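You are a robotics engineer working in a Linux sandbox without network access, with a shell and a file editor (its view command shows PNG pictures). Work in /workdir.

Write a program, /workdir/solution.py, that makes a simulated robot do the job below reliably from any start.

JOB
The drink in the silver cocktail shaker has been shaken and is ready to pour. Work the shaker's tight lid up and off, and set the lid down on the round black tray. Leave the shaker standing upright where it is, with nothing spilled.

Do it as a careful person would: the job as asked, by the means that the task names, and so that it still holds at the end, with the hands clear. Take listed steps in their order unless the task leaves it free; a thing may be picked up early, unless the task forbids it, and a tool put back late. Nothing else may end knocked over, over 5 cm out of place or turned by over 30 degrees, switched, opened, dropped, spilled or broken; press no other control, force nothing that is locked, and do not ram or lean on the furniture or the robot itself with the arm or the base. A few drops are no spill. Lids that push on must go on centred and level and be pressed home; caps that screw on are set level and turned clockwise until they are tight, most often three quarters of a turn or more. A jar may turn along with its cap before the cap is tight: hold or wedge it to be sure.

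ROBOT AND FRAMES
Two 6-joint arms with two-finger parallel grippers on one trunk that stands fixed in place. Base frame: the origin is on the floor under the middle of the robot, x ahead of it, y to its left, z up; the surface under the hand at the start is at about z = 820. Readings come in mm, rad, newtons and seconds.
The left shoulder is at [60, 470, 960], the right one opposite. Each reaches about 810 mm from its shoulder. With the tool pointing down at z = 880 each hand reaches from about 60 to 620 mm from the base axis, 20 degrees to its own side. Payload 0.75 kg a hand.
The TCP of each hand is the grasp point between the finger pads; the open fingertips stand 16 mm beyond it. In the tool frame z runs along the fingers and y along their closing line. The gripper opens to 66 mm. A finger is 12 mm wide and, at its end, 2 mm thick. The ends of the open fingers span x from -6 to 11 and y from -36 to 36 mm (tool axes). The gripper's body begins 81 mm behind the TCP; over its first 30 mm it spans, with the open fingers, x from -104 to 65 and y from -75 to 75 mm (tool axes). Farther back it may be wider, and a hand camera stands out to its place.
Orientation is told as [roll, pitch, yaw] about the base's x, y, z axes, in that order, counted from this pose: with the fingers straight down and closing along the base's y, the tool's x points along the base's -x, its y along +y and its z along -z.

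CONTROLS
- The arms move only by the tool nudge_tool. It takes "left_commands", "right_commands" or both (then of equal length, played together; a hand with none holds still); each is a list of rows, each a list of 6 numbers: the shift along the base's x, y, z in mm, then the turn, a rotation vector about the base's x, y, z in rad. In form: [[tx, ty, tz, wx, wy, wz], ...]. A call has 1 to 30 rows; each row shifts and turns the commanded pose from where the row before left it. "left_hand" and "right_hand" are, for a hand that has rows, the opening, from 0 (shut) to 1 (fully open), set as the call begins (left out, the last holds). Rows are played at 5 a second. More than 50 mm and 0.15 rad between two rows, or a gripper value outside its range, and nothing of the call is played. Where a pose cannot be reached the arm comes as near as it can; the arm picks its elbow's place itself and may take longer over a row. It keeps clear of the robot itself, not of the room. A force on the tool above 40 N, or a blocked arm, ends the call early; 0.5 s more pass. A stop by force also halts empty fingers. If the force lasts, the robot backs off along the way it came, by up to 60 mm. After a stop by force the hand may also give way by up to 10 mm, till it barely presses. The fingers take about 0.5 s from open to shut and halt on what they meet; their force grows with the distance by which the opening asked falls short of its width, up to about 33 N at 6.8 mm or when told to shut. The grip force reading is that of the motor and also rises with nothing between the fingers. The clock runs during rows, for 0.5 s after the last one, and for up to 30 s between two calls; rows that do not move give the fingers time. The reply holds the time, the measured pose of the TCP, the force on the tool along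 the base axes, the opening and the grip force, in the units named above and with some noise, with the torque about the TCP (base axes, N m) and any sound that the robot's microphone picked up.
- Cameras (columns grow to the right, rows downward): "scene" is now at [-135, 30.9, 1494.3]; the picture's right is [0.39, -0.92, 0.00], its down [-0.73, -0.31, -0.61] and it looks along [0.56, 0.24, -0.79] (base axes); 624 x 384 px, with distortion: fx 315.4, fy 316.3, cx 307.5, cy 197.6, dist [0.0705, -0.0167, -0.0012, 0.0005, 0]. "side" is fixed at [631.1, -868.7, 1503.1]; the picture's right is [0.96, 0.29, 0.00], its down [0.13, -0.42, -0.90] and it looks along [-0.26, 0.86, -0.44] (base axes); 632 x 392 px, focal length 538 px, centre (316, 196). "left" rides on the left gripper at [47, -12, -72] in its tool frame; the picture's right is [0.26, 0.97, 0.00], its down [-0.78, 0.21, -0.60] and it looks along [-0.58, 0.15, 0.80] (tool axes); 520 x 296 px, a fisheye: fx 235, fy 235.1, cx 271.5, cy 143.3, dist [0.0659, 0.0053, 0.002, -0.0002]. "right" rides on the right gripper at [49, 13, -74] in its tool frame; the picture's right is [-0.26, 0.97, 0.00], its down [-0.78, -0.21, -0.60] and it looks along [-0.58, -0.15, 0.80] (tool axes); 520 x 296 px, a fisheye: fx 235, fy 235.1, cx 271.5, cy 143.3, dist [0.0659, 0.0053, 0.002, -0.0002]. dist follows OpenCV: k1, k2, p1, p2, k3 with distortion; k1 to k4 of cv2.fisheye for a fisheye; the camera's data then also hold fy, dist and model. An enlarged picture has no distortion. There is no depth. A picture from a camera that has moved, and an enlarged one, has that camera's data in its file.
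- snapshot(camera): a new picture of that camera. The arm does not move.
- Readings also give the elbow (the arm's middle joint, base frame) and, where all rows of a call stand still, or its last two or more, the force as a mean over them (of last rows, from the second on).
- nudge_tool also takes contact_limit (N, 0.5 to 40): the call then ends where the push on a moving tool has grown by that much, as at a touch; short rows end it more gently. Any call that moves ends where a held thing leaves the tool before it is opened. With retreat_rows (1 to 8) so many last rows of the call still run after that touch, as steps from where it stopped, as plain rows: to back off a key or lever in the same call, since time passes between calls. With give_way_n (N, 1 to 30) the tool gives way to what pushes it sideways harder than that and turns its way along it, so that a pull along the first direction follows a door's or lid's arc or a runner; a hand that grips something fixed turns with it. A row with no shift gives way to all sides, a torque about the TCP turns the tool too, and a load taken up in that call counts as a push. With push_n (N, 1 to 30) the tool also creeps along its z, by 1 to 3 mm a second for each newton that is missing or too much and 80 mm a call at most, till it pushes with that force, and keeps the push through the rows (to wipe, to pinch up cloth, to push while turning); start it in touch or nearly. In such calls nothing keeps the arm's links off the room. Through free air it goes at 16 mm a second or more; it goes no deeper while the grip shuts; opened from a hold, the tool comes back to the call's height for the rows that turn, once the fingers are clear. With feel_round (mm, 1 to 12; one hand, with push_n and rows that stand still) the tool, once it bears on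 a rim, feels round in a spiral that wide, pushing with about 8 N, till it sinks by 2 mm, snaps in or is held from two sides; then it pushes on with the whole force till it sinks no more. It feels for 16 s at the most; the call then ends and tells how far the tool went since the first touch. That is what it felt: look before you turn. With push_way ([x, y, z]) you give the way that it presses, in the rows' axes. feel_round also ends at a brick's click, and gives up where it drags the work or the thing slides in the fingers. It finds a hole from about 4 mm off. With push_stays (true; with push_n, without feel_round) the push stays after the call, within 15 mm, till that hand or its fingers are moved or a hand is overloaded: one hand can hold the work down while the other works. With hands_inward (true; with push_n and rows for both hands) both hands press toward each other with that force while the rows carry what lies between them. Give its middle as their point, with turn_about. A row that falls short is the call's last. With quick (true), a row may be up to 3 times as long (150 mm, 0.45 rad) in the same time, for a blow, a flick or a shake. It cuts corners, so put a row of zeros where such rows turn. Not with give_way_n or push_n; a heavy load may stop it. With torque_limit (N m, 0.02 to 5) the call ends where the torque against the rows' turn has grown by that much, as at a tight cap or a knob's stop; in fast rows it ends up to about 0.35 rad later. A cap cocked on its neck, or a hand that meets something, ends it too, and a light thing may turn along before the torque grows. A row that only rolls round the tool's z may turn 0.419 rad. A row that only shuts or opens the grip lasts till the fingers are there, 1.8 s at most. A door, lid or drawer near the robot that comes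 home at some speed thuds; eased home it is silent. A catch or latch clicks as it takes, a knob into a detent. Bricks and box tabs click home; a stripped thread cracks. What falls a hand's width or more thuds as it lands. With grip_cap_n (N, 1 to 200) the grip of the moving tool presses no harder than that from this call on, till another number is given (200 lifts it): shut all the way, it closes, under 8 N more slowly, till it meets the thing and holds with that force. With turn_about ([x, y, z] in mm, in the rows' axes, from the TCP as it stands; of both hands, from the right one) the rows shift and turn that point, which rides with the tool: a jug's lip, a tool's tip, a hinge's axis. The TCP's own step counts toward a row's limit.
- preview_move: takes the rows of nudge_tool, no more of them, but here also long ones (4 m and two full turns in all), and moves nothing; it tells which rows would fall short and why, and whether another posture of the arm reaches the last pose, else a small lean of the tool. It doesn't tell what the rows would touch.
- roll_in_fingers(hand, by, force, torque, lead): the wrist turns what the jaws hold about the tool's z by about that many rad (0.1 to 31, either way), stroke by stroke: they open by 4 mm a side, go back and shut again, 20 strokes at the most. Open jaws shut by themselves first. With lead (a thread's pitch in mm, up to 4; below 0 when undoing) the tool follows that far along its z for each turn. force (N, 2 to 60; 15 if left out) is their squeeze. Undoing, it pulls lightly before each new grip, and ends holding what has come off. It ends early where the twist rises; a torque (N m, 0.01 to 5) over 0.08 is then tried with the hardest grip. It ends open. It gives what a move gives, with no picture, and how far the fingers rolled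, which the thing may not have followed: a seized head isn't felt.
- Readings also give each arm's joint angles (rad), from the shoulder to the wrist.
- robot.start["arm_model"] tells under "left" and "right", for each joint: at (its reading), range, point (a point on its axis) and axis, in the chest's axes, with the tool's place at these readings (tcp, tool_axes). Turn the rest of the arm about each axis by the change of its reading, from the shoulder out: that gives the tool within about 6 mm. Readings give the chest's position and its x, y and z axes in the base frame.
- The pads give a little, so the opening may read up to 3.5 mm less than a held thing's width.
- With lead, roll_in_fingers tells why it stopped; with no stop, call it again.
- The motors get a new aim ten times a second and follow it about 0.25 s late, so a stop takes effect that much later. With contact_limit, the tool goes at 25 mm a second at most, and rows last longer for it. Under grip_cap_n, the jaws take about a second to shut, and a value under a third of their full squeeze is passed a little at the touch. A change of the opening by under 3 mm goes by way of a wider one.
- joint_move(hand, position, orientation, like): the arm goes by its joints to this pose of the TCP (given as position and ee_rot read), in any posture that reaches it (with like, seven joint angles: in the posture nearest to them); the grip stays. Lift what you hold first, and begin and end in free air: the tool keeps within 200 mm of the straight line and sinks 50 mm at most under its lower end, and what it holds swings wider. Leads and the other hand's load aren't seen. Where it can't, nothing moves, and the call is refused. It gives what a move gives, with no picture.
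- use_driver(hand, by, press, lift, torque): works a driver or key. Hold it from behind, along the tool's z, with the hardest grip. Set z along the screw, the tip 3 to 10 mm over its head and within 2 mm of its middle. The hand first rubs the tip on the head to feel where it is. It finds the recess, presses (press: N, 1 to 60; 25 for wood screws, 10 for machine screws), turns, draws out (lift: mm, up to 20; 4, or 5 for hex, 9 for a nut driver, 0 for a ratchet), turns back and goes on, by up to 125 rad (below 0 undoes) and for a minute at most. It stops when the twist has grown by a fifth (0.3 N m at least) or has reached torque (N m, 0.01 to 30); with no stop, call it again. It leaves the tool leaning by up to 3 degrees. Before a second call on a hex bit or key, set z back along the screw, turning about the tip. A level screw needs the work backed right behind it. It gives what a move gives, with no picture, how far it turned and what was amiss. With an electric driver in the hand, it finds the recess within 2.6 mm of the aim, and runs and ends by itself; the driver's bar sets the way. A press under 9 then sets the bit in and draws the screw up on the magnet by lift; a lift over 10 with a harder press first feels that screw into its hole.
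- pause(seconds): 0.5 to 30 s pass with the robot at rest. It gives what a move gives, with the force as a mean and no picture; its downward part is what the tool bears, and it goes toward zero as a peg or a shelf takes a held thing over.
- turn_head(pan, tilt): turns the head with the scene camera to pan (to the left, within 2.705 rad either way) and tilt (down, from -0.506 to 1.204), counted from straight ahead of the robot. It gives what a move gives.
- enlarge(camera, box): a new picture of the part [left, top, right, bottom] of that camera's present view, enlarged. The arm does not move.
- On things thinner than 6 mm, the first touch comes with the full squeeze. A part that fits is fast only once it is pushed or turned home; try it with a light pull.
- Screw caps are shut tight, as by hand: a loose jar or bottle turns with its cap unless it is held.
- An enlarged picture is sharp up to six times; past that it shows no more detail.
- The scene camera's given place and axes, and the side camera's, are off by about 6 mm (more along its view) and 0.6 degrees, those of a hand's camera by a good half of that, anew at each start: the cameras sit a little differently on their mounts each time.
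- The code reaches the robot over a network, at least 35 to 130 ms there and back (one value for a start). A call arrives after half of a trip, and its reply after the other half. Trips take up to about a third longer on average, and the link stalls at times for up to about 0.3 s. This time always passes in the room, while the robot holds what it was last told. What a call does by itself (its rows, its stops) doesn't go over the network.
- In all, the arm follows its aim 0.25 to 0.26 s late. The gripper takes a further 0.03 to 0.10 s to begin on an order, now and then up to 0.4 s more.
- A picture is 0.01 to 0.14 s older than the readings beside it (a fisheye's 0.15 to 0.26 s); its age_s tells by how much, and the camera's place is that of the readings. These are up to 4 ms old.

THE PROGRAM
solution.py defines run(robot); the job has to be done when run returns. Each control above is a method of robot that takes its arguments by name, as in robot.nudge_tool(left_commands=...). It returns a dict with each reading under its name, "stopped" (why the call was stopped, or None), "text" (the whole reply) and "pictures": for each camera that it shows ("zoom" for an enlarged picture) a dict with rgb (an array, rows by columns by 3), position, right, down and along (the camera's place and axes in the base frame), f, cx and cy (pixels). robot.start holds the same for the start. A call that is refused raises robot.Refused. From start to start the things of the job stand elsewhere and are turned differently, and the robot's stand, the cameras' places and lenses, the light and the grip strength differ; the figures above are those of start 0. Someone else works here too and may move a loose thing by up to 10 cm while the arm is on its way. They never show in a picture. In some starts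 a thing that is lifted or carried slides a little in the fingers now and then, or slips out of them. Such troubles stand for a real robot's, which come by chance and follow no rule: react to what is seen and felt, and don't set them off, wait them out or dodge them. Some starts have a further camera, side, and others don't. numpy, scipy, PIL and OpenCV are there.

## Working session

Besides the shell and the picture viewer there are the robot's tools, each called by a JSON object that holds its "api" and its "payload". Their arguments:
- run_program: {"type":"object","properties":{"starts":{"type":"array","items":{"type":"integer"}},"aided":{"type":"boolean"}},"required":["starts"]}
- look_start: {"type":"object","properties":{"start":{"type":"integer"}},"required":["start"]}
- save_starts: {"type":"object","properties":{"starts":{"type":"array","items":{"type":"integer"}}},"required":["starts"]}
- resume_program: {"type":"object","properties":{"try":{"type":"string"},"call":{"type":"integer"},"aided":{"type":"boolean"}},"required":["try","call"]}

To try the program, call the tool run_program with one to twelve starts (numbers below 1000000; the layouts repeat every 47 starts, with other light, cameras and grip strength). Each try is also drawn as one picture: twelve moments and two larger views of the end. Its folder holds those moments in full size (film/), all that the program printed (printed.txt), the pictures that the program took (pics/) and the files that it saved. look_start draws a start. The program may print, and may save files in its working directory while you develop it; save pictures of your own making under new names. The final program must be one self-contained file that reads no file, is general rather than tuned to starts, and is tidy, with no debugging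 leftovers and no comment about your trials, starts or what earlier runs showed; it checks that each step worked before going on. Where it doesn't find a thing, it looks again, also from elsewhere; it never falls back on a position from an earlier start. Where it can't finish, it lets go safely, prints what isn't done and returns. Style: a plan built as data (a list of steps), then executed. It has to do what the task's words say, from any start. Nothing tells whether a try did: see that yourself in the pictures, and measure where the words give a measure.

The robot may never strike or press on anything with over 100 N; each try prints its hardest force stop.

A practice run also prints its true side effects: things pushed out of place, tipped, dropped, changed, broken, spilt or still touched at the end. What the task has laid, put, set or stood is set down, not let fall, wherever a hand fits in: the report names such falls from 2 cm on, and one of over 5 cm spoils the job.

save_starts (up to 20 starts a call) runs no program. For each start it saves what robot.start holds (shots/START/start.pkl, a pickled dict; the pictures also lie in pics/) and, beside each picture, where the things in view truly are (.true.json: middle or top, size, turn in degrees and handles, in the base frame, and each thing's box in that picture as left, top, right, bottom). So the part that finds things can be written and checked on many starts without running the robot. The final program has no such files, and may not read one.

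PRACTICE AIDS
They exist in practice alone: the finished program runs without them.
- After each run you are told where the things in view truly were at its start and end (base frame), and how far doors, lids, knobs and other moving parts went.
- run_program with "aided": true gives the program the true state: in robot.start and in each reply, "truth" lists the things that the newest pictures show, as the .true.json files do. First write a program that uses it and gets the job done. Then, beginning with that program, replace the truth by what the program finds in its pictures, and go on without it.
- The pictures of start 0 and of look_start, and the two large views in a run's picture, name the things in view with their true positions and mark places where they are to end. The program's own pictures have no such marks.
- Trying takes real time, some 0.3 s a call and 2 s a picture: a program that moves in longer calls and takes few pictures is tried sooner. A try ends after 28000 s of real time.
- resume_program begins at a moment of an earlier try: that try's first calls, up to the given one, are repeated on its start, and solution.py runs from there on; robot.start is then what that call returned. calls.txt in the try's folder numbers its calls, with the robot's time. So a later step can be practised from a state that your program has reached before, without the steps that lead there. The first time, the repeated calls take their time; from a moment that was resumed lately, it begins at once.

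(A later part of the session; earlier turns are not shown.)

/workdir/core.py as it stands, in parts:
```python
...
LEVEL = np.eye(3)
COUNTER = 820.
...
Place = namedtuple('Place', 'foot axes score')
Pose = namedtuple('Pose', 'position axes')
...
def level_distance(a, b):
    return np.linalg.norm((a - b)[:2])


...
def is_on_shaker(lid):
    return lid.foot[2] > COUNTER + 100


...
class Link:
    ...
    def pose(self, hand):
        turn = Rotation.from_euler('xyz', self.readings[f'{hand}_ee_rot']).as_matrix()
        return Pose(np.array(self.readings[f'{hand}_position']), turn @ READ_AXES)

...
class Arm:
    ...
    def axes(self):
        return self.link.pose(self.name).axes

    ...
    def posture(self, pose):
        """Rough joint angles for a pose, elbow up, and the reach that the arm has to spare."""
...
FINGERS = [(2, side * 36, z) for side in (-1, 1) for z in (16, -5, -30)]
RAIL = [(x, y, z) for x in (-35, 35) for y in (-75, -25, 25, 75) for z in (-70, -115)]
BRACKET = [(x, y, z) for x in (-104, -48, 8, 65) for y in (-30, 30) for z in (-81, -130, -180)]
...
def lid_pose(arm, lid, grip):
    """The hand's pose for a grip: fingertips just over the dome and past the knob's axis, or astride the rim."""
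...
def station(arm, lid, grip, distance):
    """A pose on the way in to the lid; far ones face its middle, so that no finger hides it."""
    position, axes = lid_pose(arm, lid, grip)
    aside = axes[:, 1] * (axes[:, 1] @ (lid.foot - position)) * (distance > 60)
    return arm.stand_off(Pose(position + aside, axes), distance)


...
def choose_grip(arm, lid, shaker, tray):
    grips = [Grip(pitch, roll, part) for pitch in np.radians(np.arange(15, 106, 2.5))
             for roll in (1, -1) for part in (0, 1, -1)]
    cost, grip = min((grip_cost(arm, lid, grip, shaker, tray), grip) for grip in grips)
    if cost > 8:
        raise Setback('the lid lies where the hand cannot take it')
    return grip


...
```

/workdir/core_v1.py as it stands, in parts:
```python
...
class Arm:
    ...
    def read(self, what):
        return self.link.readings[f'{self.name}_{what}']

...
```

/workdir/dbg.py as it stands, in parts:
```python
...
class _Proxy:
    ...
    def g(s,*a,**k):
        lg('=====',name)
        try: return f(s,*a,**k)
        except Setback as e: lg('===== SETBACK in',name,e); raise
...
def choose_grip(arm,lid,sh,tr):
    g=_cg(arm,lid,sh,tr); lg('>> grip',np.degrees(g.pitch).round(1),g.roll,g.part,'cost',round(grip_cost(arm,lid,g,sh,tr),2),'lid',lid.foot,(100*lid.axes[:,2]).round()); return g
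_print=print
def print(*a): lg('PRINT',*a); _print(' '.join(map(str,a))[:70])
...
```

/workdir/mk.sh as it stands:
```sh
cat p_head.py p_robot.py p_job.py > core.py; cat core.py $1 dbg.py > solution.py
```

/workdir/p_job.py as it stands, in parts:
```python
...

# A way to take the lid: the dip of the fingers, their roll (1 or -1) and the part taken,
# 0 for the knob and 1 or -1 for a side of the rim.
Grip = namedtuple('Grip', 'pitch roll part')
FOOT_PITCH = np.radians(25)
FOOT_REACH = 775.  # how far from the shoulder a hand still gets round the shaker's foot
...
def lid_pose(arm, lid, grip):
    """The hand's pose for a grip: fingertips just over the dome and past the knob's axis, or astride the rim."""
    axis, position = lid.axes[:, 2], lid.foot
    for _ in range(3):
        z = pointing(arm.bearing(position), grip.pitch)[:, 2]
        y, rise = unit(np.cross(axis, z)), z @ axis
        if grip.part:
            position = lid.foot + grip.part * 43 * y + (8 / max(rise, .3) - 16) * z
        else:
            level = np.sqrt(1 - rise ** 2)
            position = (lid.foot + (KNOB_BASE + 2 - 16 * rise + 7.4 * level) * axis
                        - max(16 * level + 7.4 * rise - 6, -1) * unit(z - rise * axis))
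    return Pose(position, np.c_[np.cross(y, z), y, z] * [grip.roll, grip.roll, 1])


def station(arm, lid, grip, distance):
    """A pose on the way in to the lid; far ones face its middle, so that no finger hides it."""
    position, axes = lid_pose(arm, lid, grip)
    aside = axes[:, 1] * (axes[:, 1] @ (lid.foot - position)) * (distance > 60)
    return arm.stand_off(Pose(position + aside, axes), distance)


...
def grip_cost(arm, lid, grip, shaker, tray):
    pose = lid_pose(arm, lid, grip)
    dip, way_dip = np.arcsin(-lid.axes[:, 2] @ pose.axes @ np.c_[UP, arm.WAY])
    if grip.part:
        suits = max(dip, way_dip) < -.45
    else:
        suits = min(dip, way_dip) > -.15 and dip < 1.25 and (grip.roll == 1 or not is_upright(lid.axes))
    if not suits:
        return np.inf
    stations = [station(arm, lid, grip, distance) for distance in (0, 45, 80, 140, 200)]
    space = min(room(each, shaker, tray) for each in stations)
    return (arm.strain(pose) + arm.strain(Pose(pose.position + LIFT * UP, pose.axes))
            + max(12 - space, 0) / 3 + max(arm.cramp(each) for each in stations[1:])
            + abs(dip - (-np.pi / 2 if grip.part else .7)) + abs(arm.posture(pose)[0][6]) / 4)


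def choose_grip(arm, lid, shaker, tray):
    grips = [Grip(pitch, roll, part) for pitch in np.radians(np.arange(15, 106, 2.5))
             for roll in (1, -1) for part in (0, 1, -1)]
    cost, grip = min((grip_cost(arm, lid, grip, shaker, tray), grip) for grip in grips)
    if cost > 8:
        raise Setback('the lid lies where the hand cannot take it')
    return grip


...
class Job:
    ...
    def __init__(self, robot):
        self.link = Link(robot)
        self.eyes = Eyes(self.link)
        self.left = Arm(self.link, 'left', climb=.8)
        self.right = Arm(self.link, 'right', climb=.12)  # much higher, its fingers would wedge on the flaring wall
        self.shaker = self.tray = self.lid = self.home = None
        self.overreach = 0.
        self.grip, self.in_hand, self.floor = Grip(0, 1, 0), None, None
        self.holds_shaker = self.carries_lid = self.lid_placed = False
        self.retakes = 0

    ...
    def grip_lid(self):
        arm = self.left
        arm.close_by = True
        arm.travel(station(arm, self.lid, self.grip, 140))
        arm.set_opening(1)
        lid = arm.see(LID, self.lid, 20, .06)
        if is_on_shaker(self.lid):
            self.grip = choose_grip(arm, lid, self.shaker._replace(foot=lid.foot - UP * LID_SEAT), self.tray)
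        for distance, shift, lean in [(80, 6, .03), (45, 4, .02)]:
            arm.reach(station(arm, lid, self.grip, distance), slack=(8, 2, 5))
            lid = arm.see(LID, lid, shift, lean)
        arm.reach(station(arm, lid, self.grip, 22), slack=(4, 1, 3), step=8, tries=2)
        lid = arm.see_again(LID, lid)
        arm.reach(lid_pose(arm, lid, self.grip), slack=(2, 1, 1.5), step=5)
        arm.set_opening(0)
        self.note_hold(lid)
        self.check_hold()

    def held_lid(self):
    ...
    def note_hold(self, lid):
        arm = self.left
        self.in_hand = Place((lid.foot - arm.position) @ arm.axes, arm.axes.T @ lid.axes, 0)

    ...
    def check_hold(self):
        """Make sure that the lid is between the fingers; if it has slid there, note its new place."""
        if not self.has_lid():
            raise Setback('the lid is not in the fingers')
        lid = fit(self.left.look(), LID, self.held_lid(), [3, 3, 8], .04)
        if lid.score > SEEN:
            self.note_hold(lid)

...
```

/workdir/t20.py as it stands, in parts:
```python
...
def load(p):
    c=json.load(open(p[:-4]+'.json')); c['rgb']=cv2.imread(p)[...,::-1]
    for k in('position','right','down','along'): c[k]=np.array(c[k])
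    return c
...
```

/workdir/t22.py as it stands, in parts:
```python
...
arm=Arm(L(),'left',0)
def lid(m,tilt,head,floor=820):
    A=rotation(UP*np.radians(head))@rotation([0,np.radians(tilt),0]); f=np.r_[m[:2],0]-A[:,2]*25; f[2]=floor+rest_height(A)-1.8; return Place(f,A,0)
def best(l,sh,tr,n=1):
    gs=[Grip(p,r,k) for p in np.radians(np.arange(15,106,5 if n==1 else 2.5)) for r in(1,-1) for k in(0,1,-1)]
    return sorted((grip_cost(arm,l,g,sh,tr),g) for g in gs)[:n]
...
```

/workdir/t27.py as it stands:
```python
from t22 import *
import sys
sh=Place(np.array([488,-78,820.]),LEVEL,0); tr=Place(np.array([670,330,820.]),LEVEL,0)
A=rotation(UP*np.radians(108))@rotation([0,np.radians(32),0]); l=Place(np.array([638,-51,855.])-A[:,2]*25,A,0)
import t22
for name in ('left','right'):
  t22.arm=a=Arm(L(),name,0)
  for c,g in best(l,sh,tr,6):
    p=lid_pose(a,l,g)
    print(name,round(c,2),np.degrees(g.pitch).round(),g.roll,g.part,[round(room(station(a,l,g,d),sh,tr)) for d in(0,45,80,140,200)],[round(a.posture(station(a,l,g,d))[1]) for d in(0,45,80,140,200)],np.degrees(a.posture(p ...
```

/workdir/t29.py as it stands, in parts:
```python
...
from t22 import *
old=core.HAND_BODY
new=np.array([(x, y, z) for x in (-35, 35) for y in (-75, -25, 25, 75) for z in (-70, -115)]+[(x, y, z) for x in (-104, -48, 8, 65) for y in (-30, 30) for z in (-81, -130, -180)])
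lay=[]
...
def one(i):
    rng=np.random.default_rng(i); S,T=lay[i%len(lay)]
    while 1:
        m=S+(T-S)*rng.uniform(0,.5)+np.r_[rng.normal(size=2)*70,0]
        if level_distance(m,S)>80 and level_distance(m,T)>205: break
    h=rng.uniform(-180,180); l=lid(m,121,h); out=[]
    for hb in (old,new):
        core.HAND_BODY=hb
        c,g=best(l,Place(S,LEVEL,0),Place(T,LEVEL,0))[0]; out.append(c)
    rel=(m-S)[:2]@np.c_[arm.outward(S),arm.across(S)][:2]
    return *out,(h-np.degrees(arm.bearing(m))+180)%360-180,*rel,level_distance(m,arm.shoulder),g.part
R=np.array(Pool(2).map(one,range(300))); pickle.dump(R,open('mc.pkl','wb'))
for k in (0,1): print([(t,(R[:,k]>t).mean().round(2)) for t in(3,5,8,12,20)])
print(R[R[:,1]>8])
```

{"api": "run_program", "payload": {"starts": [98,101,106,110,111,114,115,118,119,123,124,126], "aided": true}}

```text
start 98: the program ran to its end; ended at 152 s after 110 calls; force stops 0; side effects: none; picture: runs/044_start98/film.png
truly, at the start (base frame, mm): cocktail shaker middle [383.0, 34.0, 903.0], turned -86.0 degrees; round tray middle [479.0, 368.0, 832.0], turned 168.0 degrees; shaker lid middle [383.0, 34.0, 1005.0], turned -86.0 degrees; shot glass middle [635.0, 113.0, 850.0], turned -90.0 degrees; cocktail cherry middle [629.0, -84.0, 833.0], turned -40.0 degrees; cocktail cherry middle [629.0, -152.0, 833.0], turned 60.0 degrees; shot glass middle [635.0, 33.0, 850.0], turned -90.0 degrees
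truly, at the end (base frame, mm): cocktail shaker middle [388.0, 35.0, 903.0], turned -93.0 degrees; round tray middle [479.0, 368.0, 832.0], turned 168.0 degrees; shaker lid middle [491.0, 368.0, 852.0], turned -57.0 degrees; sugar glass middle [430.0, 653.0, 855.0], turned -90.0 degrees; bar spoon middle [605.0, -440.0, 824.0], turned -88.0 degrees; muddler middle [665.0, -420.0, 834.0], turned -93.0 degrees; teaspoon middle [575.0, 653.0, 827.0], turned -10.0 degrees; jigger middle [630.0, -685.0, 864.0], turned -90.0 degrees
truly, parts that move: right glass cupboard door turns from 0 (shut) to 108 (open) degrees: 0 at the start, 0 to 0 on the way, 0 at the end
Done: the lid is set down on the tray and the shaker stands open.

start 101: the program ran to its end; ended at 170 s after 117 calls; force stops 0; side effects: none; picture: runs/044_start101/film.png
truly, at the start (base frame, mm): cocktail shaker middle [446.0, -65.0, 903.0], turned -99.0 degrees; round tray middle [590.0, 308.0, 832.0], turned 92.0 degrees; shaker lid middle [446.0, -65.0, 1005.0], turned -99.0 degrees; cocktail cherry middle [629.0, -252.0, 833.0], turned 60.0 degrees; cocktail cherry middle [629.0, -184.0, 833.0], turned -40.0 degrees; garnish dish middle [645.0, -220.0, 835.0], turned -88.0 degrees; cocktail cherry middle [661.0, -218.0, 833.0], turned 10.0 degrees; cocktail cherry middle [661.0, -286.0, 833.0], turned 110.0 degrees; cocktail cherry middle [661.0, -150.0, 833.0], turned -90.0 degrees
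truly, at the end (base frame, mm): cocktail shaker middle [447.0, -64.0, 903.0], turned -100.0 degrees; round tray middle [590.0, 308.0, 832.0], turned 92.0 degrees; sugar glass middle [473.0, 600.0, 855.0], turned -90.0 degrees; shaker lid middle [569.0, 287.0, 852.0], turned -67.0 degrees; bar spoon middle [605.0, -540.0, 824.0], turned -88.0 degrees; ice bucket handle middle [546.0, 821.0, 987.0], turned to 93.0 degrees (shut 93.0, open -93.0); muddler middle [665.0, -520.0, 834.0], turned -93.0 degrees; teaspoon middle [618.0, 600.0, 827.0], turned -10.0 degrees; cocktail cherry middle [629.0, -252.0, 833.0], turned 60.0 degrees
truly, parts that move: ice bucket handle turns from 93 (shut) to -93 (open) degrees: 93 at the start, 93 to 93 on the way, 93 at the end; right glass cupboard door turns from 0 (shut) to 108 (open) degrees: 0 at the start, 0 to 0 on the way, 0 at the end
Done: the lid is set down on the tray and the shaker stands open.

start 106: the program ran to its end; ended at 166 s after 118 calls; force stops 0; side effects: none; picture: runs/044_start106/film.png
truly, at the start (base frame, mm): cocktail shaker middle [589.0, 47.0, 903.0], turned 102.0 degrees; round tray middle [598.0, 336.0, 832.0], turned -175.0 degrees; shaker lid middle [589.0, 47.0, 1005.0], turned 102.0 degrees
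truly, at the end (base frame, mm): cocktail shaker middle [590.0, 52.0, 903.0], turned 102.0 degrees; round tray middle [598.0, 336.0, 832.0], turned -175.0 degrees; sugar glass middle [480.0, 597.0, 855.0], turned -90.0 degrees; shaker lid middle [585.0, 342.0, 852.0], turned 128.0 degrees; bar spoon middle [655.0, -490.0, 824.0], turned -88.0 degrees; teaspoon middle [625.0, 597.0, 827.0], turned -10.0 degrees
truly, parts that move: right glass cupboard door turns from 0 (shut) to 108 (open) degrees: 0 at the start, 0 to 0 on the way, 0 at the end
Done: the lid is set down on the tray and the shaker stands open.

start 110: the program ran to its end; ended at 162 s after 118 calls; force stops 0; side effects: none; picture: runs/044_start110/film.png
truly, at the start (base frame, mm): cocktail shaker middle [505.0, -57.0, 903.0], turned 168.0 degrees; round tray middle [482.0, 363.0, 832.0], turned 93.0 degrees; shaker lid middle [505.0, -57.0, 1005.0], turned 168.0 degrees; cocktail cherry middle [629.0, -202.0, 833.0], turned 60.0 degrees; cocktail cherry middle [629.0, -134.0, 833.0], turned -40.0 degrees; shot glass middle [635.0, 75.0, 850.0], turned -90.0 degrees; garnish dish middle [645.0, -170.0, 835.0], turned -88.0 degrees; shot glass middle [635.0, -5.0, 850.0], turned -90.0 degrees; cocktail cherry middle [661.0, -168.0, 833.0], turned 10.0 degrees; cocktail cherry middle [661.0, -236.0, 833.0], turned 110.0 degrees; cocktail cherry middle [661.0, -100.0, 833.0], turned -90.0 degrees
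truly, at the end (base frame, mm): cocktail shaker middle [511.0, -57.0, 903.0], turned 168.0 degrees; round tray middle [482.0, 363.0, 832.0], turned 93.0 degrees; shaker lid middle [471.0, 378.0, 852.0], turned -159.0 degrees; sugar glass middle [430.0, 615.0, 855.0], turned -90.0 degrees; bar spoon middle [605.0, -490.0, 824.0], turned -88.0 degrees; teaspoon middle [575.0, 615.0, 827.0], turned -10.0 degrees; muddler middle [665.0, -470.0, 834.0], turned -93.0 degrees; cocktail glass middle [720.0, 615.0, 890.0], turned -90.0 degrees
truly, parts that move: right glass cupboard door turns from 0 (shut) to 108 (open) degrees: 0 at the start, 0 to 0 on the way, 0 at the end
Done: the lid is set down on the tray and the shaker stands open.

start 111: the program ran to its end; ended at 157 s after 117 calls; force stops 0; side effects: none; picture: runs/044_start111/film.png
truly, at the start (base frame, mm): cocktail shaker middle [473.0, 106.0, 903.0], turned -125.0 degrees; round tray middle [469.0, 474.0, 832.0], turned 175.0 degrees; shaker lid middle [473.0, 106.0, 1005.0], turned -125.0 degrees; shot glass middle [635.0, 207.0, 850.0], turned -90.0 degrees; shot glass middle [635.0, 127.0, 850.0], turned -90.0 degrees; cocktail cherry middle [629.0, -84.0, 833.0], turned -40.0 degrees; cocktail cherry middle [629.0, -152.0, 833.0], turned 60.0 degrees
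truly, at the end (base frame, mm): cocktail shaker middle [473.0, 108.0, 903.0], turned -125.0 degrees; round tray middle [469.0, 474.0, 832.0], turned 175.0 degrees; shaker lid middle [449.0, 474.0, 852.0], turned -85.0 degrees; bar spoon middle [605.0, -440.0, 824.0], turned -88.0 degrees; sugar glass middle [430.0, 747.0, 855.0], turned -90.0 degrees; muddler middle [665.0, -420.0, 834.0], turned -93.0 degrees; jigger middle [630.0, -685.0, 864.0], turned -90.0 degrees
truly, parts that move: right glass cupboard door turns from 0 (shut) to 108 (open) degrees: 0 at the start, 0 to 0 on the way, 0 at the end; left glass cupboard door turns from 0 (shut) to 108 (open) degrees: 0 at the start, 0 to 0 on the way, 0 at the end
Done: the lid is set down on the tray and the shaker stands open.

start 114: the program ran to its end; ended at 203 s after 149 calls; force stops 0; side effects: none; picture: runs/044_start114/film.png
truly, at the start (base frame, mm): cocktail shaker middle [436.0, 136.0, 903.0], turned 141.0 degrees; round tray middle [513.0, 399.0, 832.0], turned 180.0 degrees; shaker lid middle [436.0, 136.0, 1005.0], turned 141.0 degrees; cocktail cherry middle [629.0, -134.0, 833.0], turned -40.0 degrees; shot glass middle [635.0, 69.0, 850.0], turned -90.0 degrees
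truly, at the end (base frame, mm): cocktail shaker middle [434.0, 136.0, 903.0], turned 135.0 degrees; round tray middle [513.0, 399.0, 832.0], turned 180.0 degrees; shaker lid middle [504.0, 405.0, 852.0], turned 177.0 degrees; sugar glass middle [430.0, 689.0, 855.0], turned -90.0 degrees; bar spoon middle [605.0, -490.0, 824.0], turned -88.0 degrees; muddler middle [665.0, -470.0, 834.0], turned -93.0 degrees; teaspoon middle [575.0, 689.0, 827.0], turned -10.0 degrees
Could not work the lid off: stopped in row 4 (left hand): the held thi
Done: the lid is set down on the tray and the shaker stands open.

start 115: the program ran to its end; ended at 158 s after 114 calls; force stops 0; side effects: none; picture: runs/044_start115/film.png
truly, at the start (base frame, mm): cocktail shaker middle [470.0, -4.0, 903.0], turned -120.0 degrees; round tray middle [576.0, 368.0, 832.0], turned 169.0 degrees; shaker lid middle [470.0, -4.0, 1005.0], turned -120.0 degrees
truly, at the end (base frame, mm): cocktail shaker middle [471.0, -4.0, 903.0], turned -123.0 degrees; round tray middle [576.0, 368.0, 832.0], turned 169.0 degrees; sugar glass middle [480.0, 640.0, 855.0], turned -90.0 degrees; shaker lid middle [578.0, 371.0, 852.0], turned -87.0 degrees; bar spoon middle [655.0, -440.0, 824.0], turned -88.0 degrees
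truly, parts that move: right glass cupboard door turns from 0 (shut) to 108 (open) degrees: 0 at the start, 0 to 0 on the way, 0 at the end
Done: the lid is set down on the tray and the shaker stands open.

start 118: the program ran to its end; ended at 162 s after 117 calls; force stops 0; side effects: none; picture: runs/044_start118/film.png
truly, at the start (base frame, mm): cocktail shaker middle [439.0, 26.0, 903.0], turned 161.0 degrees; round tray middle [535.0, 290.0, 832.0], turned 85.0 degrees; shaker lid middle [439.0, 26.0, 1005.0], turned 161.0 degrees
truly, at the end (base frame, mm): cocktail shaker middle [451.0, 30.0, 903.0], turned 153.0 degrees; round tray middle [535.0, 290.0, 832.0], turned 85.0 degrees; sugar glass middle [480.0, 543.0, 855.0], turned -90.0 degrees; shaker lid middle [526.0, 291.0, 852.0], turned 171.0 degrees; teaspoon middle [625.0, 543.0, 827.0], turned -10.0 degrees; bar spoon middle [655.0, -540.0, 824.0], turned -88.0 degrees; tongs middle [460.0, 758.0, 835.0], turned -87.0 degrees; ice bucket handle middle [596.0, 821.0, 987.0], turned to 93.0 degrees (shut 93.0, open -93.0)
truly, parts that move: ice bucket handle turns from 93 (shut) to -93 (open) degrees: 93 at the start, 93 to 93 on the way, 93 at the end; right glass cupboard door turns from 0 (shut) to 108 (open) degrees: 0 at the start, 0 to 0 on the way, 0 at the end
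Done: the lid is set down on the tray and the shaker stands open.

start 119: the program ran to its end; ended at 158 s after 113 calls; force stops 0; side effects: none; picture: runs/044_start119/film.png
truly, at the start (base frame, mm): cocktail shaker middle [482.0, 31.0, 903.0], turned -122.0 degrees; round tray middle [547.0, 344.0, 832.0], turned 174.0 degrees; shaker lid middle [482.0, 31.0, 1005.0], turned -122.0 degrees; cocktail cherry middle [629.0, -134.0, 833.0], turned -40.0 degrees; cocktail cherry middle [629.0, -202.0, 833.0], turned 60.0 degrees
truly, at the end (base frame, mm): cocktail shaker middle [482.0, 33.0, 903.0], turned -124.0 degrees; round tray middle [547.0, 344.0, 832.0], turned 174.0 degrees; shaker lid middle [525.0, 353.0, 852.0], turned -92.0 degrees; sugar glass middle [460.0, 650.0, 855.0], turned -90.0 degrees; bar spoon middle [605.0, -490.0, 824.0], turned -88.0 degrees; muddler middle [665.0, -470.0, 834.0], turned -93.0 degrees; teaspoon middle [605.0, 650.0, 827.0], turned -10.0 degrees
truly, parts that move: right glass cupboard door turns from 0 (shut) to 108 (open) degrees: 0 at the start, 0 to 0 on the way, 0 at the end
Done: the lid is set down on the tray and the shaker stands open.

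start 123: the program ran to its end; ended at 208 s after 153 calls; force stops 0; side effects: none; picture: runs/044_start123/film.png
truly, at the start (base frame, mm): cocktail shaker middle [426.0, -34.0, 903.0], turned -28.0 degrees; round tray middle [630.0, 426.0, 832.0], turned 178.0 degrees; shaker lid middle [426.0, -34.0, 1005.0], turned -28.0 degrees; cocktail cherry middle [629.0, -202.0, 833.0], turned 60.0 degrees; cocktail cherry middle [629.0, -134.0, 833.0], turned -40.0 degrees
truly, at the end (base frame, mm): cocktail shaker middle [428.0, -33.0, 903.0], turned -28.0 degrees; round tray middle [630.0, 426.0, 832.0], turned 178.0 degrees; sugar glass middle [430.0, 683.0, 855.0], turned -90.0 degrees; shaker lid middle [611.0, 424.0, 852.0], turned 7.0 degrees; bar spoon middle [605.0, -490.0, 824.0], turned -88.0 degrees; muddler middle [665.0, -470.0, 834.0], turned -93.0 degrees; teaspoon middle [575.0, 683.0, 827.0], turned -10.0 degrees
truly, parts that move: right glass cupboard door turns from 0 (shut) to 108 (open) degrees: 0 at the start, 0 to 0 on the way, 0 at the end; ice bucket handle turns from 93 (shut) to -93 (open) degrees: 93 at the start, 93 to 93 on the way, 93 at the end
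Could not work the lid off: stopped in row 1 (left hand): the held thi
Done: the lid is set down on the tray and the shaker stands open.

start 124: the program ran to its end; ended at 166 s after 115 calls; force stops 0; side effects: none; picture: runs/044_start124/film.png
truly, at the start (base frame, mm): cocktail shaker middle [468.0, 13.0, 903.0], turned 177.0 degrees; round tray middle [556.0, 429.0, 832.0], turned -82.0 degrees; shaker lid middle [468.0, 13.0, 1005.0], turned 177.0 degrees; cocktail cherry middle [629.0, -84.0, 833.0], turned -40.0 degrees; cocktail cherry middle [629.0, -152.0, 833.0], turned 60.0 degrees
truly, at the end (base frame, mm): cocktail shaker middle [469.0, 15.0, 903.0], turned 177.0 degrees; round tray middle [556.0, 429.0, 832.0], turned -82.0 degrees; shaker lid middle [538.0, 430.0, 852.0], turned -143.0 degrees; bar spoon middle [605.0, -440.0, 824.0], turned -88.0 degrees; sugar glass middle [489.0, 700.0, 855.0], turned -90.0 degrees; muddler middle [665.0, -420.0, 834.0], turned -93.0 degrees; jigger middle [630.0, -685.0, 864.0], turned -90.0 degrees
truly, parts that move: right glass cupboard door turns from 0 (shut) to 108 (open) degrees: 0 at the start, 0 to 0 on the way, 0 at the end
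Done: the lid is set down on the tray and the shaker stands open.

start 126: the program ran to its end; ended at 163 s after 122 calls; force stops 0; side effects: none; picture: runs/044_start126/film.png
truly, at the start (base frame, mm): cocktail shaker middle [518.0, 100.0, 903.0], turned 83.0 degrees; round tray middle [552.0, 378.0, 832.0], turned -13.0 degrees; shaker lid middle [518.0, 100.0, 1005.0], turned 83.0 degrees
truly, at the end (base frame, mm): cocktail shaker middle [517.0, 103.0, 903.0], turned 85.0 degrees; round tray middle [552.0, 378.0, 832.0], turned -13.0 degrees; shaker lid middle [551.0, 394.0, 852.0], turned 118.0 degrees; sugar glass middle [446.0, 650.0, 855.0], turned -90.0 degrees; bar spoon middle [655.0, -490.0, 824.0], turned -88.0 degrees; teaspoon middle [591.0, 650.0, 827.0], turned -10.0 degrees
truly, parts that move: right glass cupboard door turns from 0 (shut) to 108 (open) degrees: 0 at the start, 0 to 0 on the way, 0 at the end
Done: the lid is set down on the tray and the shaker stands open.
```

```bash
cd /workdir; for r in 044_start114 044_start123 043_start48; do echo "#### $r"; awk '/===== work_lid_off/{c++} c==1' runs/$r/log.txt | awk '/===== take_stock/{exit} {print}' | grep -v '^    r c' | cut -c1-200 | awk '/===== stand_back/{exit} {print}' | tail -22; done
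```

```text
#### 044_start114
===== work_lid_off
[42] nudge_tool t=61.6
[43] nudge_tool t=62.7
    l c[-0.9  0.8  6. ] p[ 437.1  134.  1030.9] F[-7.6  5.9 -6.5] w32.4 g32.7 q[ 0. 21. -3.]
[44] nudge_tool t=63.9
    l c[-0.9  0.8  6. ] p[ 435.9  134.1 1030.7] F[-8.3  7.6 -9.9] w32.4 g33.0 q[ 0. 23. -3.]
    T shaker[437.0, 137.0, 903.0] y139.0 t0 er lid[436.0, 137.0, 1005.0] y140.0 t0
[45] nudge_tool t=65.1
    l c[-0.9  0.8  6. ] p[ 435.2  135.1 1030.9] F[ -4.7   5.6 -13.6] w32.4 g33.3 q[-0. 24. -3.]
    T shaker[436.0, 137.0, 903.0] y139.0 t1 er lid[436.0, 138.0, 1005.0] y141.0 t1
[46] nudge_tool t=66.3 HEARD pop
    l c[-0.9  0.8  6. ] p[ 436.5  134.2 1037.2] F[ 2.8 -1.6 -9.1] w32.4 g32.7 q[-0. 24. -3.]
    T shaker[437.0, 136.0, 903.0] y138.0 t0 er lid[437.0, 137.0, 1011.0] y141.0 t1
[47] nudge_tool t=67.6
    l c[-0.9  0.8  6. ] p[ 436.1  134.5 1042.5] F[  0.5  -1.5 -10.5] w32.4 g32.6 q[-0. 25. -3.]
    T shaker[437.0, 136.0, 903.0] y138.0 t0 er lid[437.0, 138.0, 1016.0] y141.0 t1
[48] nudge_tool t=69.8 STOP=stopped in row 4 (left hand): the held thing left the tool; the commanded pose is now the measured one
    l c[ 1.3 -0.6 33.5] p[ 438.9  134.  1079.1] F[-4.4  2.8 -4.5] w0.4 g24.3 q[ 1. 30. -4.]
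    T shaker[436.0, 136.0, 903.0] y137.0 t0 er lid[436.0, 136.0, 1006.0] y147.0 t0
    # stopped in row 4 (left hand): the held thing left the tool; the commanded pose is now the measured one
===== SETBACK in work_lid_off stopped in row 4 (left hand): the held thing left the tool; the commanded pose is now the measured one
PRINT Could not work the lid off: stopped in row 4 (left hand): the held thing left the tool; the commanded pose is now the measured one
#### 044_start123
[44] nudge_tool t=65.5
    l c[-0.7  1.   6. ] p[ 425.1  -38.5 1023.7] F[-7.7  9.  -6.4] w31.9 g33.1 q[ 0. 31. -7.]
    T shaker[428.0, -32.0, 903.0] y-29.0 t0 er lid[428.0, -31.0, 1005.0] y-29.0 t0
[45] nudge_tool t=66.7
    l c[-0.7  1.   6. ] p[ 424.7  -37.2 1024. ] F[-9.3 10.6 -8.6] w31.9 g33.1 q[ 0. 32. -7.]
    T shaker[427.0, -32.0, 903.0] y-29.0 t1 er lid[427.0, -30.0, 1005.0] y-29.0 t1
[46] nudge_tool t=67.9 HEARD pop
    l c[-0.7  1.   6. ] p[ 425.   -38.  1028.8] F[-2.3  1.  -7. ] w31.9 g33.2 q[ 0. 33. -7.]
    T shaker[428.0, -33.0, 903.0] y-28.0 t0 er lid[427.0, -31.0, 1010.0] y-29.0 t1
[47] nudge_tool t=69.0
    l c[-0.7  1.   6. ] p[ 424.8  -37.7 1030.2] F[-1.  -0.2 -9.6] w31.9 g33.2 q[ 0. 34. -7.]
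    T shaker[427.0, -33.0, 903.0] y-28.0 t0 er lid[427.0, -31.0, 1011.0] y-29.0 t1
[48] nudge_tool t=70.2
    l c[-0.7  1.   6. ] p[ 424.8  -37.  1033.3] F[ 0.2 -0.6 -8.3] w31.9 g32.9 q[ 0. 35. -7.]
    T shaker[428.0, -33.0, 903.0] y-28.0 t0 er lid[426.0, -30.0, 1014.0] y-29.0 t1
[49] nudge_tool t=71.6
    l c[ 1.1 -2.5 35.6] p[ 427.2  -41.  1069.7] F[-0.1 -2.2 -8.1] w0.1 g25.7 q[ 0. 38. -8.]
    T shaker[428.0, -33.0, 903.0] y-28.0 t0 er lid[428.0, -33.0, 1006.0] y-32.0 t0
[50] nudge_tool t=72.3 STOP=stopped in row 1 (left hand): the held thing left the tool; the commanded pose is now the measured one
    # stopped in row 1 (left hand): the held thing left the tool; the commanded pose is now the measured one
===== SETBACK in work_lid_off stopped in row 1 (left hand): the held thing left the tool; the commanded pose is now the measured one
PRINT Could not work the lid off: stopped in row 1 (left hand): the held thing left the tool; the commanded pose is now the measured one
#### 043_start48
===== work_lid_off
[75] nudge_tool t=110.7
    T shaker[441.0, 80.0, 903.0] y-108.0 t0 er lid[441.0, 80.0, 1005.0] y-108.0 t0
[76] nudge_tool t=111.9
    l c[-0.8  0.9  6. ] p[ 434.8   72.8 1023.2] F[-2.8  2.6 -5.7] w32.6 g25.2 q[ 1. 25. -5.]
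    T shaker[440.0, 80.0, 903.0] y-108.0 t0 er lid[440.0, 81.0, 1005.0] y-108.0 t0
[77] nudge_tool t=113.1
    l c[-0.8  0.9  6. ] p[ 433.7   73.3 1023.2] F[-0.1  1.2 -7. ] w32.6 g25.2 q[-0. 26. -5.]
    T shaker[440.0, 80.0, 903.0] y-108.0 t1 er lid[439.0, 81.0, 1005.0] y-108.0 t1
[78] nudge_tool t=114.2
    l c[-0.8  0.9  6. ] p[ 433.2   74.1 1023.6] F[ -0.2   0.3 -10.5] w32.6 g25.1 q[-0. 27. -5.]
    T shaker[440.0, 81.0, 903.0] y-108.0 t1 er lid[438.0, 82.0, 1005.0] y-108.0 t1
[79] nudge_tool t=115.4 HEARD pop
    l c[-0.8  0.9  6. ] p[ 433.2   74.  1041.1] F[ 0.9 -0.9 -9.5] w32.6 g24.8 q[-0. 28. -5.]
    T shaker[440.0, 80.0, 903.0] y-108.0 t0 er lid[438.0, 81.0, 1021.0] y-105.0 t3
[80] nudge_tool t=116.8
    l c[ 1.7 -2.4 26.9] p[ 434.6   71.1 1068.3] F[ 1.8 -2.6 -6.4] w0.1 g17.3 q[ 0. 32. -5.]
    T shaker[440.0, 79.0, 903.0] y-108.0 t0 er lid[441.0, 79.0, 1006.0] y-99.0 t0
[81] nudge_tool t=117.5 STOP=stopped in row 1 (left hand): the held thing left the tool; the commanded pose is now the measured one
    # stopped in row 1 (left hand): the held thing left the tool; the commanded pose is now the measured one
===== SETBACK in work_lid_off stopped in row 1 (left hand): the held thing left the tool; the commanded pose is now the measured one
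PRINT Could not work the lid off: stopped in row 1 (left hand): the held thing left the tool; the commanded pose is now the measured one
```

```bash
cd /workdir; python t27.py; grep -E '>> any|SETBACK' runs/040_start3/log.txt | head -8
```

```text
left 9.13 25.0 1 0 [-1, -7, 12, 25, 53] [19, 53, 78, 121, 165] [10.1 25.1] 1.7
left 9.44 28.0 1 0 [-2, -8, 8, 23, 49] [15, 47, 71, 111, 152] [14.8 26.5] 1.3
left 10.07 22.0 1 0 [-2, -5, 14, 27, 57] [23, 58, 85, 131, 177] [ 5.6 23.9] 2.5
left 10.65 15.0 1 0 [-4, 0, 18, 31, 64] [33, 72, 99, 150, 196] [-7.3 21. ] 2.2
left 11.06 20.0 1 0 [-3, -3, 16, 28, 59] [27, 64, 91, 134, 182] [ 1.1 22.8] 3.3
left 11.06 30.0 1 0 [-3, -10, 4, 21, 45] [10, 41, 63, 101, 139] [19.9 28. ] 1.3
right 16.26 48.0 1 0 [-33, -24, -31, -6, 39] [22, 58, 85, 129, 169] [ 38.4 -35.6] 0.0
right 16.39 45.0 1 0 [-34, -25, -36, -8, 38] [30, 67, 95, 134, 175] [ 33.  -34.8] 0.0
right 16.57 40.0 1 0 [-36, -27, -35, -7, 37] [44, 74, 96, 135, 176] [ 22.8 -33.4] 0.0
right 16.9 42.0 1 0 [-36, -26, -38, -6, 38] [37, 76, 99, 138, 180] [ 27.8 -34.1] 0.0
right 17.16 38.0 1 0 [-37, -27, -37, -6, 37] [47, 77, 100, 140, 182] [ 18.1 -32.8] 0.3
right 18.4 50.0 1 0 [-32, -23, -26, 1, 38] [15, 49, 75, 116, 153] [ 44.4 -36.5] 1.1
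===== SETBACK in work_lid_off stopped in row 5 (left hand): the held thing left the tool; the commanded pose is now the measured one
===== SETBACK in clear_shaker stopped in row 5 (left hand): the held thing left the tool; the commanded pose is now the measured one
>> any 0.248 [638.1 -50.9 855.2] tilt 33.0 head 108.0
>> any 0.247 [638.2 -51.  855.1] tilt 33.0 head 108.0
>> any 0.181 [651.4 -71.1 845.2] tilt 42.0 head 153.0
===== SETBACK in face_lid the lid lies where the hand cannot take it
>> any 0.268 [638.  -51.  855.2] tilt 32.0 head 109.0
>> any 0.267 [637.6 -51.  855.5] tilt 32.0 head 105.0
```

```bash
cd /workdir; cp p_job.py p_job_044.py; python - <<'EOF'
s=open('p_job.py').read()
def rep(a,b):
    global s
    assert s.count(a)==1,(a,s.count(a)); s=s.replace(a,b)
rep("""# A way to take the lid: the dip of the fingers, their roll (1 or -1) and the part taken,
# 0 for the knob and 1 or -1 for a side of the rim.
Grip = namedtuple('Grip', 'pitch roll part')
""","""# A way to take the lid: the dip of the fingers, their roll (1 or -1), the part taken (0 for the
# knob, 1 or -1 for a side of the rim) and how far off its middle a hand that lacks room keeps.
Grip = namedtuple('Grip', 'pitch roll part aside')
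""")
rep("    return Pose(position, np.c_[np.cross(y, z), y, z] * [grip.roll, grip.roll, 1])\n",
    "    axes = np.c_[np.cross(y, z), y, z] * [grip.roll, grip.roll, 1]\n"
    "    return Pose(position + grip.aside * axes[:, 1], axes)\n")
rep("""    aside = axes[:, 1] * (axes[:, 1] @ (lid.foot - position)) * (distance > 60)
""","""    aside = axes[:, 1] * (axes[:, 1] @ (lid.foot - position) + grip.aside) * (distance > 60)
""")
rep("""            + abs(dip - (-np.pi / 2 if grip.part else .7)) + abs(arm.posture(pose)[0][6]) / 4)""",
    """            + abs(dip - (-np.pi / 2 if grip.part else .7)) + abs(arm.posture(pose)[0][6]) / 4 + bool(grip.aside))""")
rep("""    grips = [Grip(pitch, roll, part) for pitch in np.radians(np.arange(15, 106, 2.5))
             for roll in (1, -1) for part in (0, 1, -1)]
""","""    sides = (0,) if is_on_shaker(lid) else (0, 1, -1)
    grips = [Grip(pitch, roll, part, side * (20 if part else 10)) for pitch in np.radians(np.arange(15, 106, 2.5))
             for roll in (1, -1) for part in (0, 1, -1) for side in sides]
""")
rep("Grip(0, 1, 0), None, None","Grip(0, 1, 0, 0), None, None")
rep("""        self.note_hold(lid)
        self.check_hold()
""","""        self.note_hold(lid._replace(foot=lid.foot + self.grip.aside * arm.axes[:, 1]))
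        self.check_hold()
""")
open('p_job.py','w').write(s)
t=open('t22.py').read()
t=t.replace("gs=[Grip(p,r,k) for p in np.radians(np.arange(15,106,5 if n==1 else 2.5)) for r in(1,-1) for k in(0,1,-1)]","gs=[Grip(p,r,k,s*(20 if k else 10)) for p in np.radians(np.arange(15,106,5 if n==1 else 2.5)) for r in(1,-1) for k in(0,1,-1) for s in(0,1,-1)]")
open('t22.py','w').write(t)
t=open('t29.py').read()
t=t.replace("old=core.HAND_BODY\n","old=0\n").replace("    for hb in (old,new):\n        core.HAND_BODY=hb\n        c,g=best(l,Place(S,LEVEL,0),Place(T,LEVEL,0))[0]; out.append(c)","    c,g=best(l,Place(S,LEVEL,0),Place(T,LEVEL,0))[0]; out=[abs(g.aside),c]")
t=t.replace("print(R[R[:,1]>8])","print((R[R[:,1]<=8,0]>0).mean())")
open('t29.py','w').write(t)
d=open('dbg.py').read().replace("g.roll,g.part,'cost'","g.roll,g.part,g.aside,'cost'"); open('dbg.py','w').write(d)
EOF
sh mk.sh; python t27.py | head -3; time python t29.py
```

```text
left 7.28 28.0 1 0 [6, 0, 14, 32, 56] [17, 50, 73, 114, 156] [13.7 26.1] 1.1
left 7.82 25.0 1 0 [6, 1, 17, 34, 60] [21, 55, 80, 124, 169] [ 9.1 24.7] 1.9
left 8.55 30.0 1 0 [5, -2, 10, 30, 54] [13, 44, 66, 104, 151] [18.5 27.6] 1.1
[(3, np.float64(0.26)), (5, np.float64(0.26)), (8, np.float64(0.26)), (12, np.float64(0.09)), (20, np.float64(0.0))]
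[(3, np.float64(0.32)), (5, np.float64(0.26)), (8, np.float64(0.21)), (12, np.float64(0.15)), (20, np.float64(0.03))]
0.18907563025210083
real	4m2.833s
user	7m52.197s
sys	0m0.181s
```

```bash
cd /workdir; cat > t30.py <<'EOF'
import core,sys
from t22 import *
lay=[]
for f in sorted(glob.glob('shots/*/pics/*scene.true.json')):
    T={t['name']:t for t in (lambda j:j if isinstance(j,list) else j['things'])(json.load(open(f)))}
    if 'cocktail shaker' in T and 'round tray' in T: lay.append([np.r_[T[k]['centre'][:2],820.] for k in('cocktail shaker','round tray')])
R=pickle.load(open('mc.pkl','rb'))
def parts(pose,shaker,tray):
    points = pose.position + np.array(FINGERS + RAIL + BRACKET) @ pose.axes.T
    heights = points[:, 2] - COUNTER
    from_shaker, from_tray = (np.linalg.norm((points - thing.foot)[:, :2], axis=1) for thing in (shaker, tray))
    return [np.maximum(from_shaker - 50, heights - 165).min(),np.maximum(abs(from_tray - 170) - 5, heights - 20).min(),heights[:len(FINGERS)].min() + 5, heights[len(FINGERS):].min() - 15]
def one(i):
    rng=np.random.default_rng(i); S,T=lay[i%len(lay)]
    while 1:
        m=S+(T-S)*rng.uniform(0,.5)+np.r_[rng.normal(size=2)*70,0]
        if level_distance(m,S)>80 and level_distance(m,T)>205: break
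    h=rng.uniform(-180,180); l=lid(m,121,h); S=Place(S,LEVEL,0);T=Place(T,LEVEL,0)
    c,g=best(l,S,T)[0]; p=lid_pose(arm,l,g)
    sp=np.min([parts(station(arm,l,g,d),S,T) for d in (0,45,80,140,200)],0).round().astype(int)
    return f"{c:.0f} h{R[i,2]:.0f} rel{R[i,3:6].round().astype(int)} g{np.degrees(g.pitch):.0f},{g.roll},{g.part},{g.aside} room{sp} spare{arm.posture(p)[1]:.0f} bend{np.degrees(arm.posture(p)[0][5]):.0f} roll{np.degrees(arm.posture(p)[0][6]):.0f}"
idx=np.where(R[:,1]>8)[0][:40]
print('\n'.join(Pool(2).map(one,list(map(int,idx)))))
EOF
python t30.py
```

```text
10 h-155 rel[ 17  99 585] g30,-1,0,0 room[-13   1   5 -11] spare217 bend-23 roll24
11 h0 rel[185  78 713] g40,-1,1,-20 room[-6 47 50 20] spare61 bend19 roll163
50 h87 rel[107 193 759] g60,1,1,20 room[ -6  33 -14  17] spare-2 bend64 roll107
19 h-116 rel[122  65 583] g30,-1,0,0 room[-38  11  -3 -21] spare212 bend-22 roll51
15 h-101 rel[-58 148 652] g30,-1,0,-10 room[ 47  53   4 -14] spare136 bend-10 roll59
12 h-130 rel[ 10  97 676] g45,-1,0,10 room[-17  45  -1   7] spare93 bend16 roll41
18 h-119 rel[ 49  70 520] g80,1,1,0 room[-36  61  32  88] spare65 bend64 roll-124
13 h-133 rel[ 42 -75 649] g50,-1,0,0 room[-23  97   6  19] spare101 bend21 roll40
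13 h155 rel[ 25  82 534] g25,-1,0,10 room[-22  -4   7 -18] spare274 bend-37 roll-26
15 h105 rel[ 21 129 643] g30,-1,0,10 room[-10   1   4 -14] spare145 bend-11 roll-57
9 h91 rel[-15 152 680] g65,1,1,20 room[11 45 -7 30] spare61 bend45 roll108
17 h-154 rel[104  89 567] g55,-1,0,10 room[-31  22  10  37] spare175 bend17 roll22
10 h-60 rel[ 81 -70 552] g90,1,1,-20 room[-11 128  33  99] spare34 bend81 roll-63
17 h-143 rel[ 60  82 612] g55,-1,0,0 room[-35  25   9  32] spare125 bend24 roll32
18 h43 rel[ 99 120 803] g40,1,1,20 room[-30  69 -33 -28] spare17 bend25 roll90
14 h-152 rel[ 30  77 538] g60,-1,0,0 room[-27  11  13  44] spare183 bend23 roll25
12 h64 rel[ 31  86 778] g40,1,1,0 room[-15  38 -18 -18] spare20 bend25 roll102
16 h148 rel[ 90  72 677] g50,-1,0,-10 room[-32  33   6  22] spare80 bend24 roll-27
15 h-136 rel[ 51  95 517] g60,-1,0,0 room[-31   8  10  40] spare201 bend21 roll38
15 h-160 rel[ 70  81 634] g25,-1,0,0 room[-31   5   5 -22] spare176 bend-24 roll20
12 h-29 rel[ 82   6 628] g50,1,1,0 room[-21  61  45  59] spare93 bend28 roll-64
33 h-16 rel[105  -2 847] g30,1,-1,0 room[-37  87 -23 -38] spare-20 bend27 roll-98
10 h-111 rel[-145    3  572] g40,-1,0,-10 room[81 53  6  5] spare195 bend-4 roll55
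13 h119 rel[  5 100 705] g40,-1,0,0 room[-21  69   0  -1] spare70 bend14 roll-49
22 h-90 rel[-26 189 747] g15,-1,0,-10 room[ 60   0   2 -41] spare58 bend-16 roll60
17 h77 rel[124  49 728] g45,1,1,0 room[-34  45 -16  -9] spare52 bend23 roll107
18 h-167 rel[ 97 -32 586] g20,-1,0,-10 room[-39 150   9 -30] spare229 bend-39 roll16
11 h-109 rel[-39 -78 593] g40,-1,0,-10 room[  3 147   6   5] spare174 bend-2 roll56
11 h145 rel[ 95  99 686] g60,-1,0,10 room[-17  39  14  44] spare30 bend48 roll-31
11 h-64 rel[ 43 118 769] g45,1,-1,0 room[-14  28 -15  -6] spare19 bend32 roll-99
15 h131 rel[ 62  65 523] g25,-1,0,0 room[-30  -3  -3 -29] spare282 bend-38 roll-44
20 h94 rel[ 16 162 727] g20,-1,0,10 room[ 21  23   2 -33] spare74 bend-13 roll-60
15 h-178 rel[ 55 -83 620] g65,-1,0,0 room[-31  91  20  61] spare87 bend42 roll2
128 h-57 rel[168  95 911] g25,1,-1,-20 room[-29  36 -40 -65] spare-87 bend20 roll-111
15 h102 rel[-50  90 639] g30,-1,0,10 room[ 32   6   4 -14] spare149 bend-12 roll-59
9 h-148 rel[ 11  92 569] g30,-1,0,0 room[-12  17   2 -13] spare232 bend-25 roll30
9 h171 rel[ 22  90 533] g30,-1,0,0 room[-14  -2  11 -10] spare271 bend-30 roll-9
18 h-70 rel[114 -34 742] g40,1,-1,20 room[-33 123  -4  -5] spare39 bend21 roll-105
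9 h-58 rel[133 104 700] g60,1,-1,20 room[-8 44  9 42] spare35 bend47 roll-81
15 h-174 rel[ 77 -97 777] g30,-1,0,-10 room[-23 117  13  -8] spare26 bend11 roll7
```

```bash
cd /workdir; cp p_job_044.py p_job.py; sed -i 's/    if cost > 8:/    if cost > 10:/' p_job.py; sed -i "s/g.roll,g.part,g.aside,'cost'/g.roll,g.part,'cost'/" dbg.py; sh mk.sh; grep -n 'cost > ' core.py; grep -nE '=====|^\[(10[0-9]|11[0-9]|12[0-2])\]' runs/040_start3/log.txt | awk -F: '$1>200' | cut -c1-110 | head -48
```

```text
656:    if cost > 10:
202:===== grip_lid
242:===== work_lid_off
265:[100] nudge_tool t=140.3
268:[101] nudge_tool t=142.1
270:[102] enlarge t=None left
273:===== clear_shaker
274:[103] nudge_tool t=145.8 STOP=stopped in row 5 (left hand): the held thing left the tool; the commanded po
278:===== SETBACK in clear_shaker stopped in row 5 (left hand): the held thing left the tool; the commanded po
280:===== stand_back
281:[104] nudge_tool t=147.1
283:[105] nudge_tool t=149.1
285:[106] nudge_tool t=150.1
287:[107] nudge_tool t=151.0
289:[108] nudge_tool t=152.0
291:[109] nudge_tool t=153.0
293:[110] nudge_tool t=154.0
295:[111] nudge_tool t=155.2
297:[112] nudge_tool t=156.4
299:[113] nudge_tool t=157.6
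301:[114] nudge_tool t=158.8
303:[115] nudge_tool t=160.0
305:[116] nudge_tool t=161.2
307:[117] nudge_tool t=162.4
309:[118] nudge_tool t=163.6
311:[119] nudge_tool t=165.2
313:===== take_stock
314:[120] joint_move t=166.8
317:[121] snapshot t=None scene
319:[122] enlarge t=None scene
322:===== release_shaker
349:===== stand_back
350:===== take_stock
370:===== find_loose_lid
389:===== face_lid
390:===== SETBACK in face_lid the lid lies where the hand cannot take it
392:===== stand_back
393:===== take_stock
408:===== find_loose_lid
427:===== face_lid
428:===== SETBACK in face_lid the lid lies where the hand cannot take it
430:===== stand_back
431:===== take_stock
446:===== find_loose_lid
465:===== face_lid
466:===== SETBACK in face_lid the lid lies where the hand cannot take it
468:===== stand_back
469:===== take_stock
484:===== find_loose_lid
```

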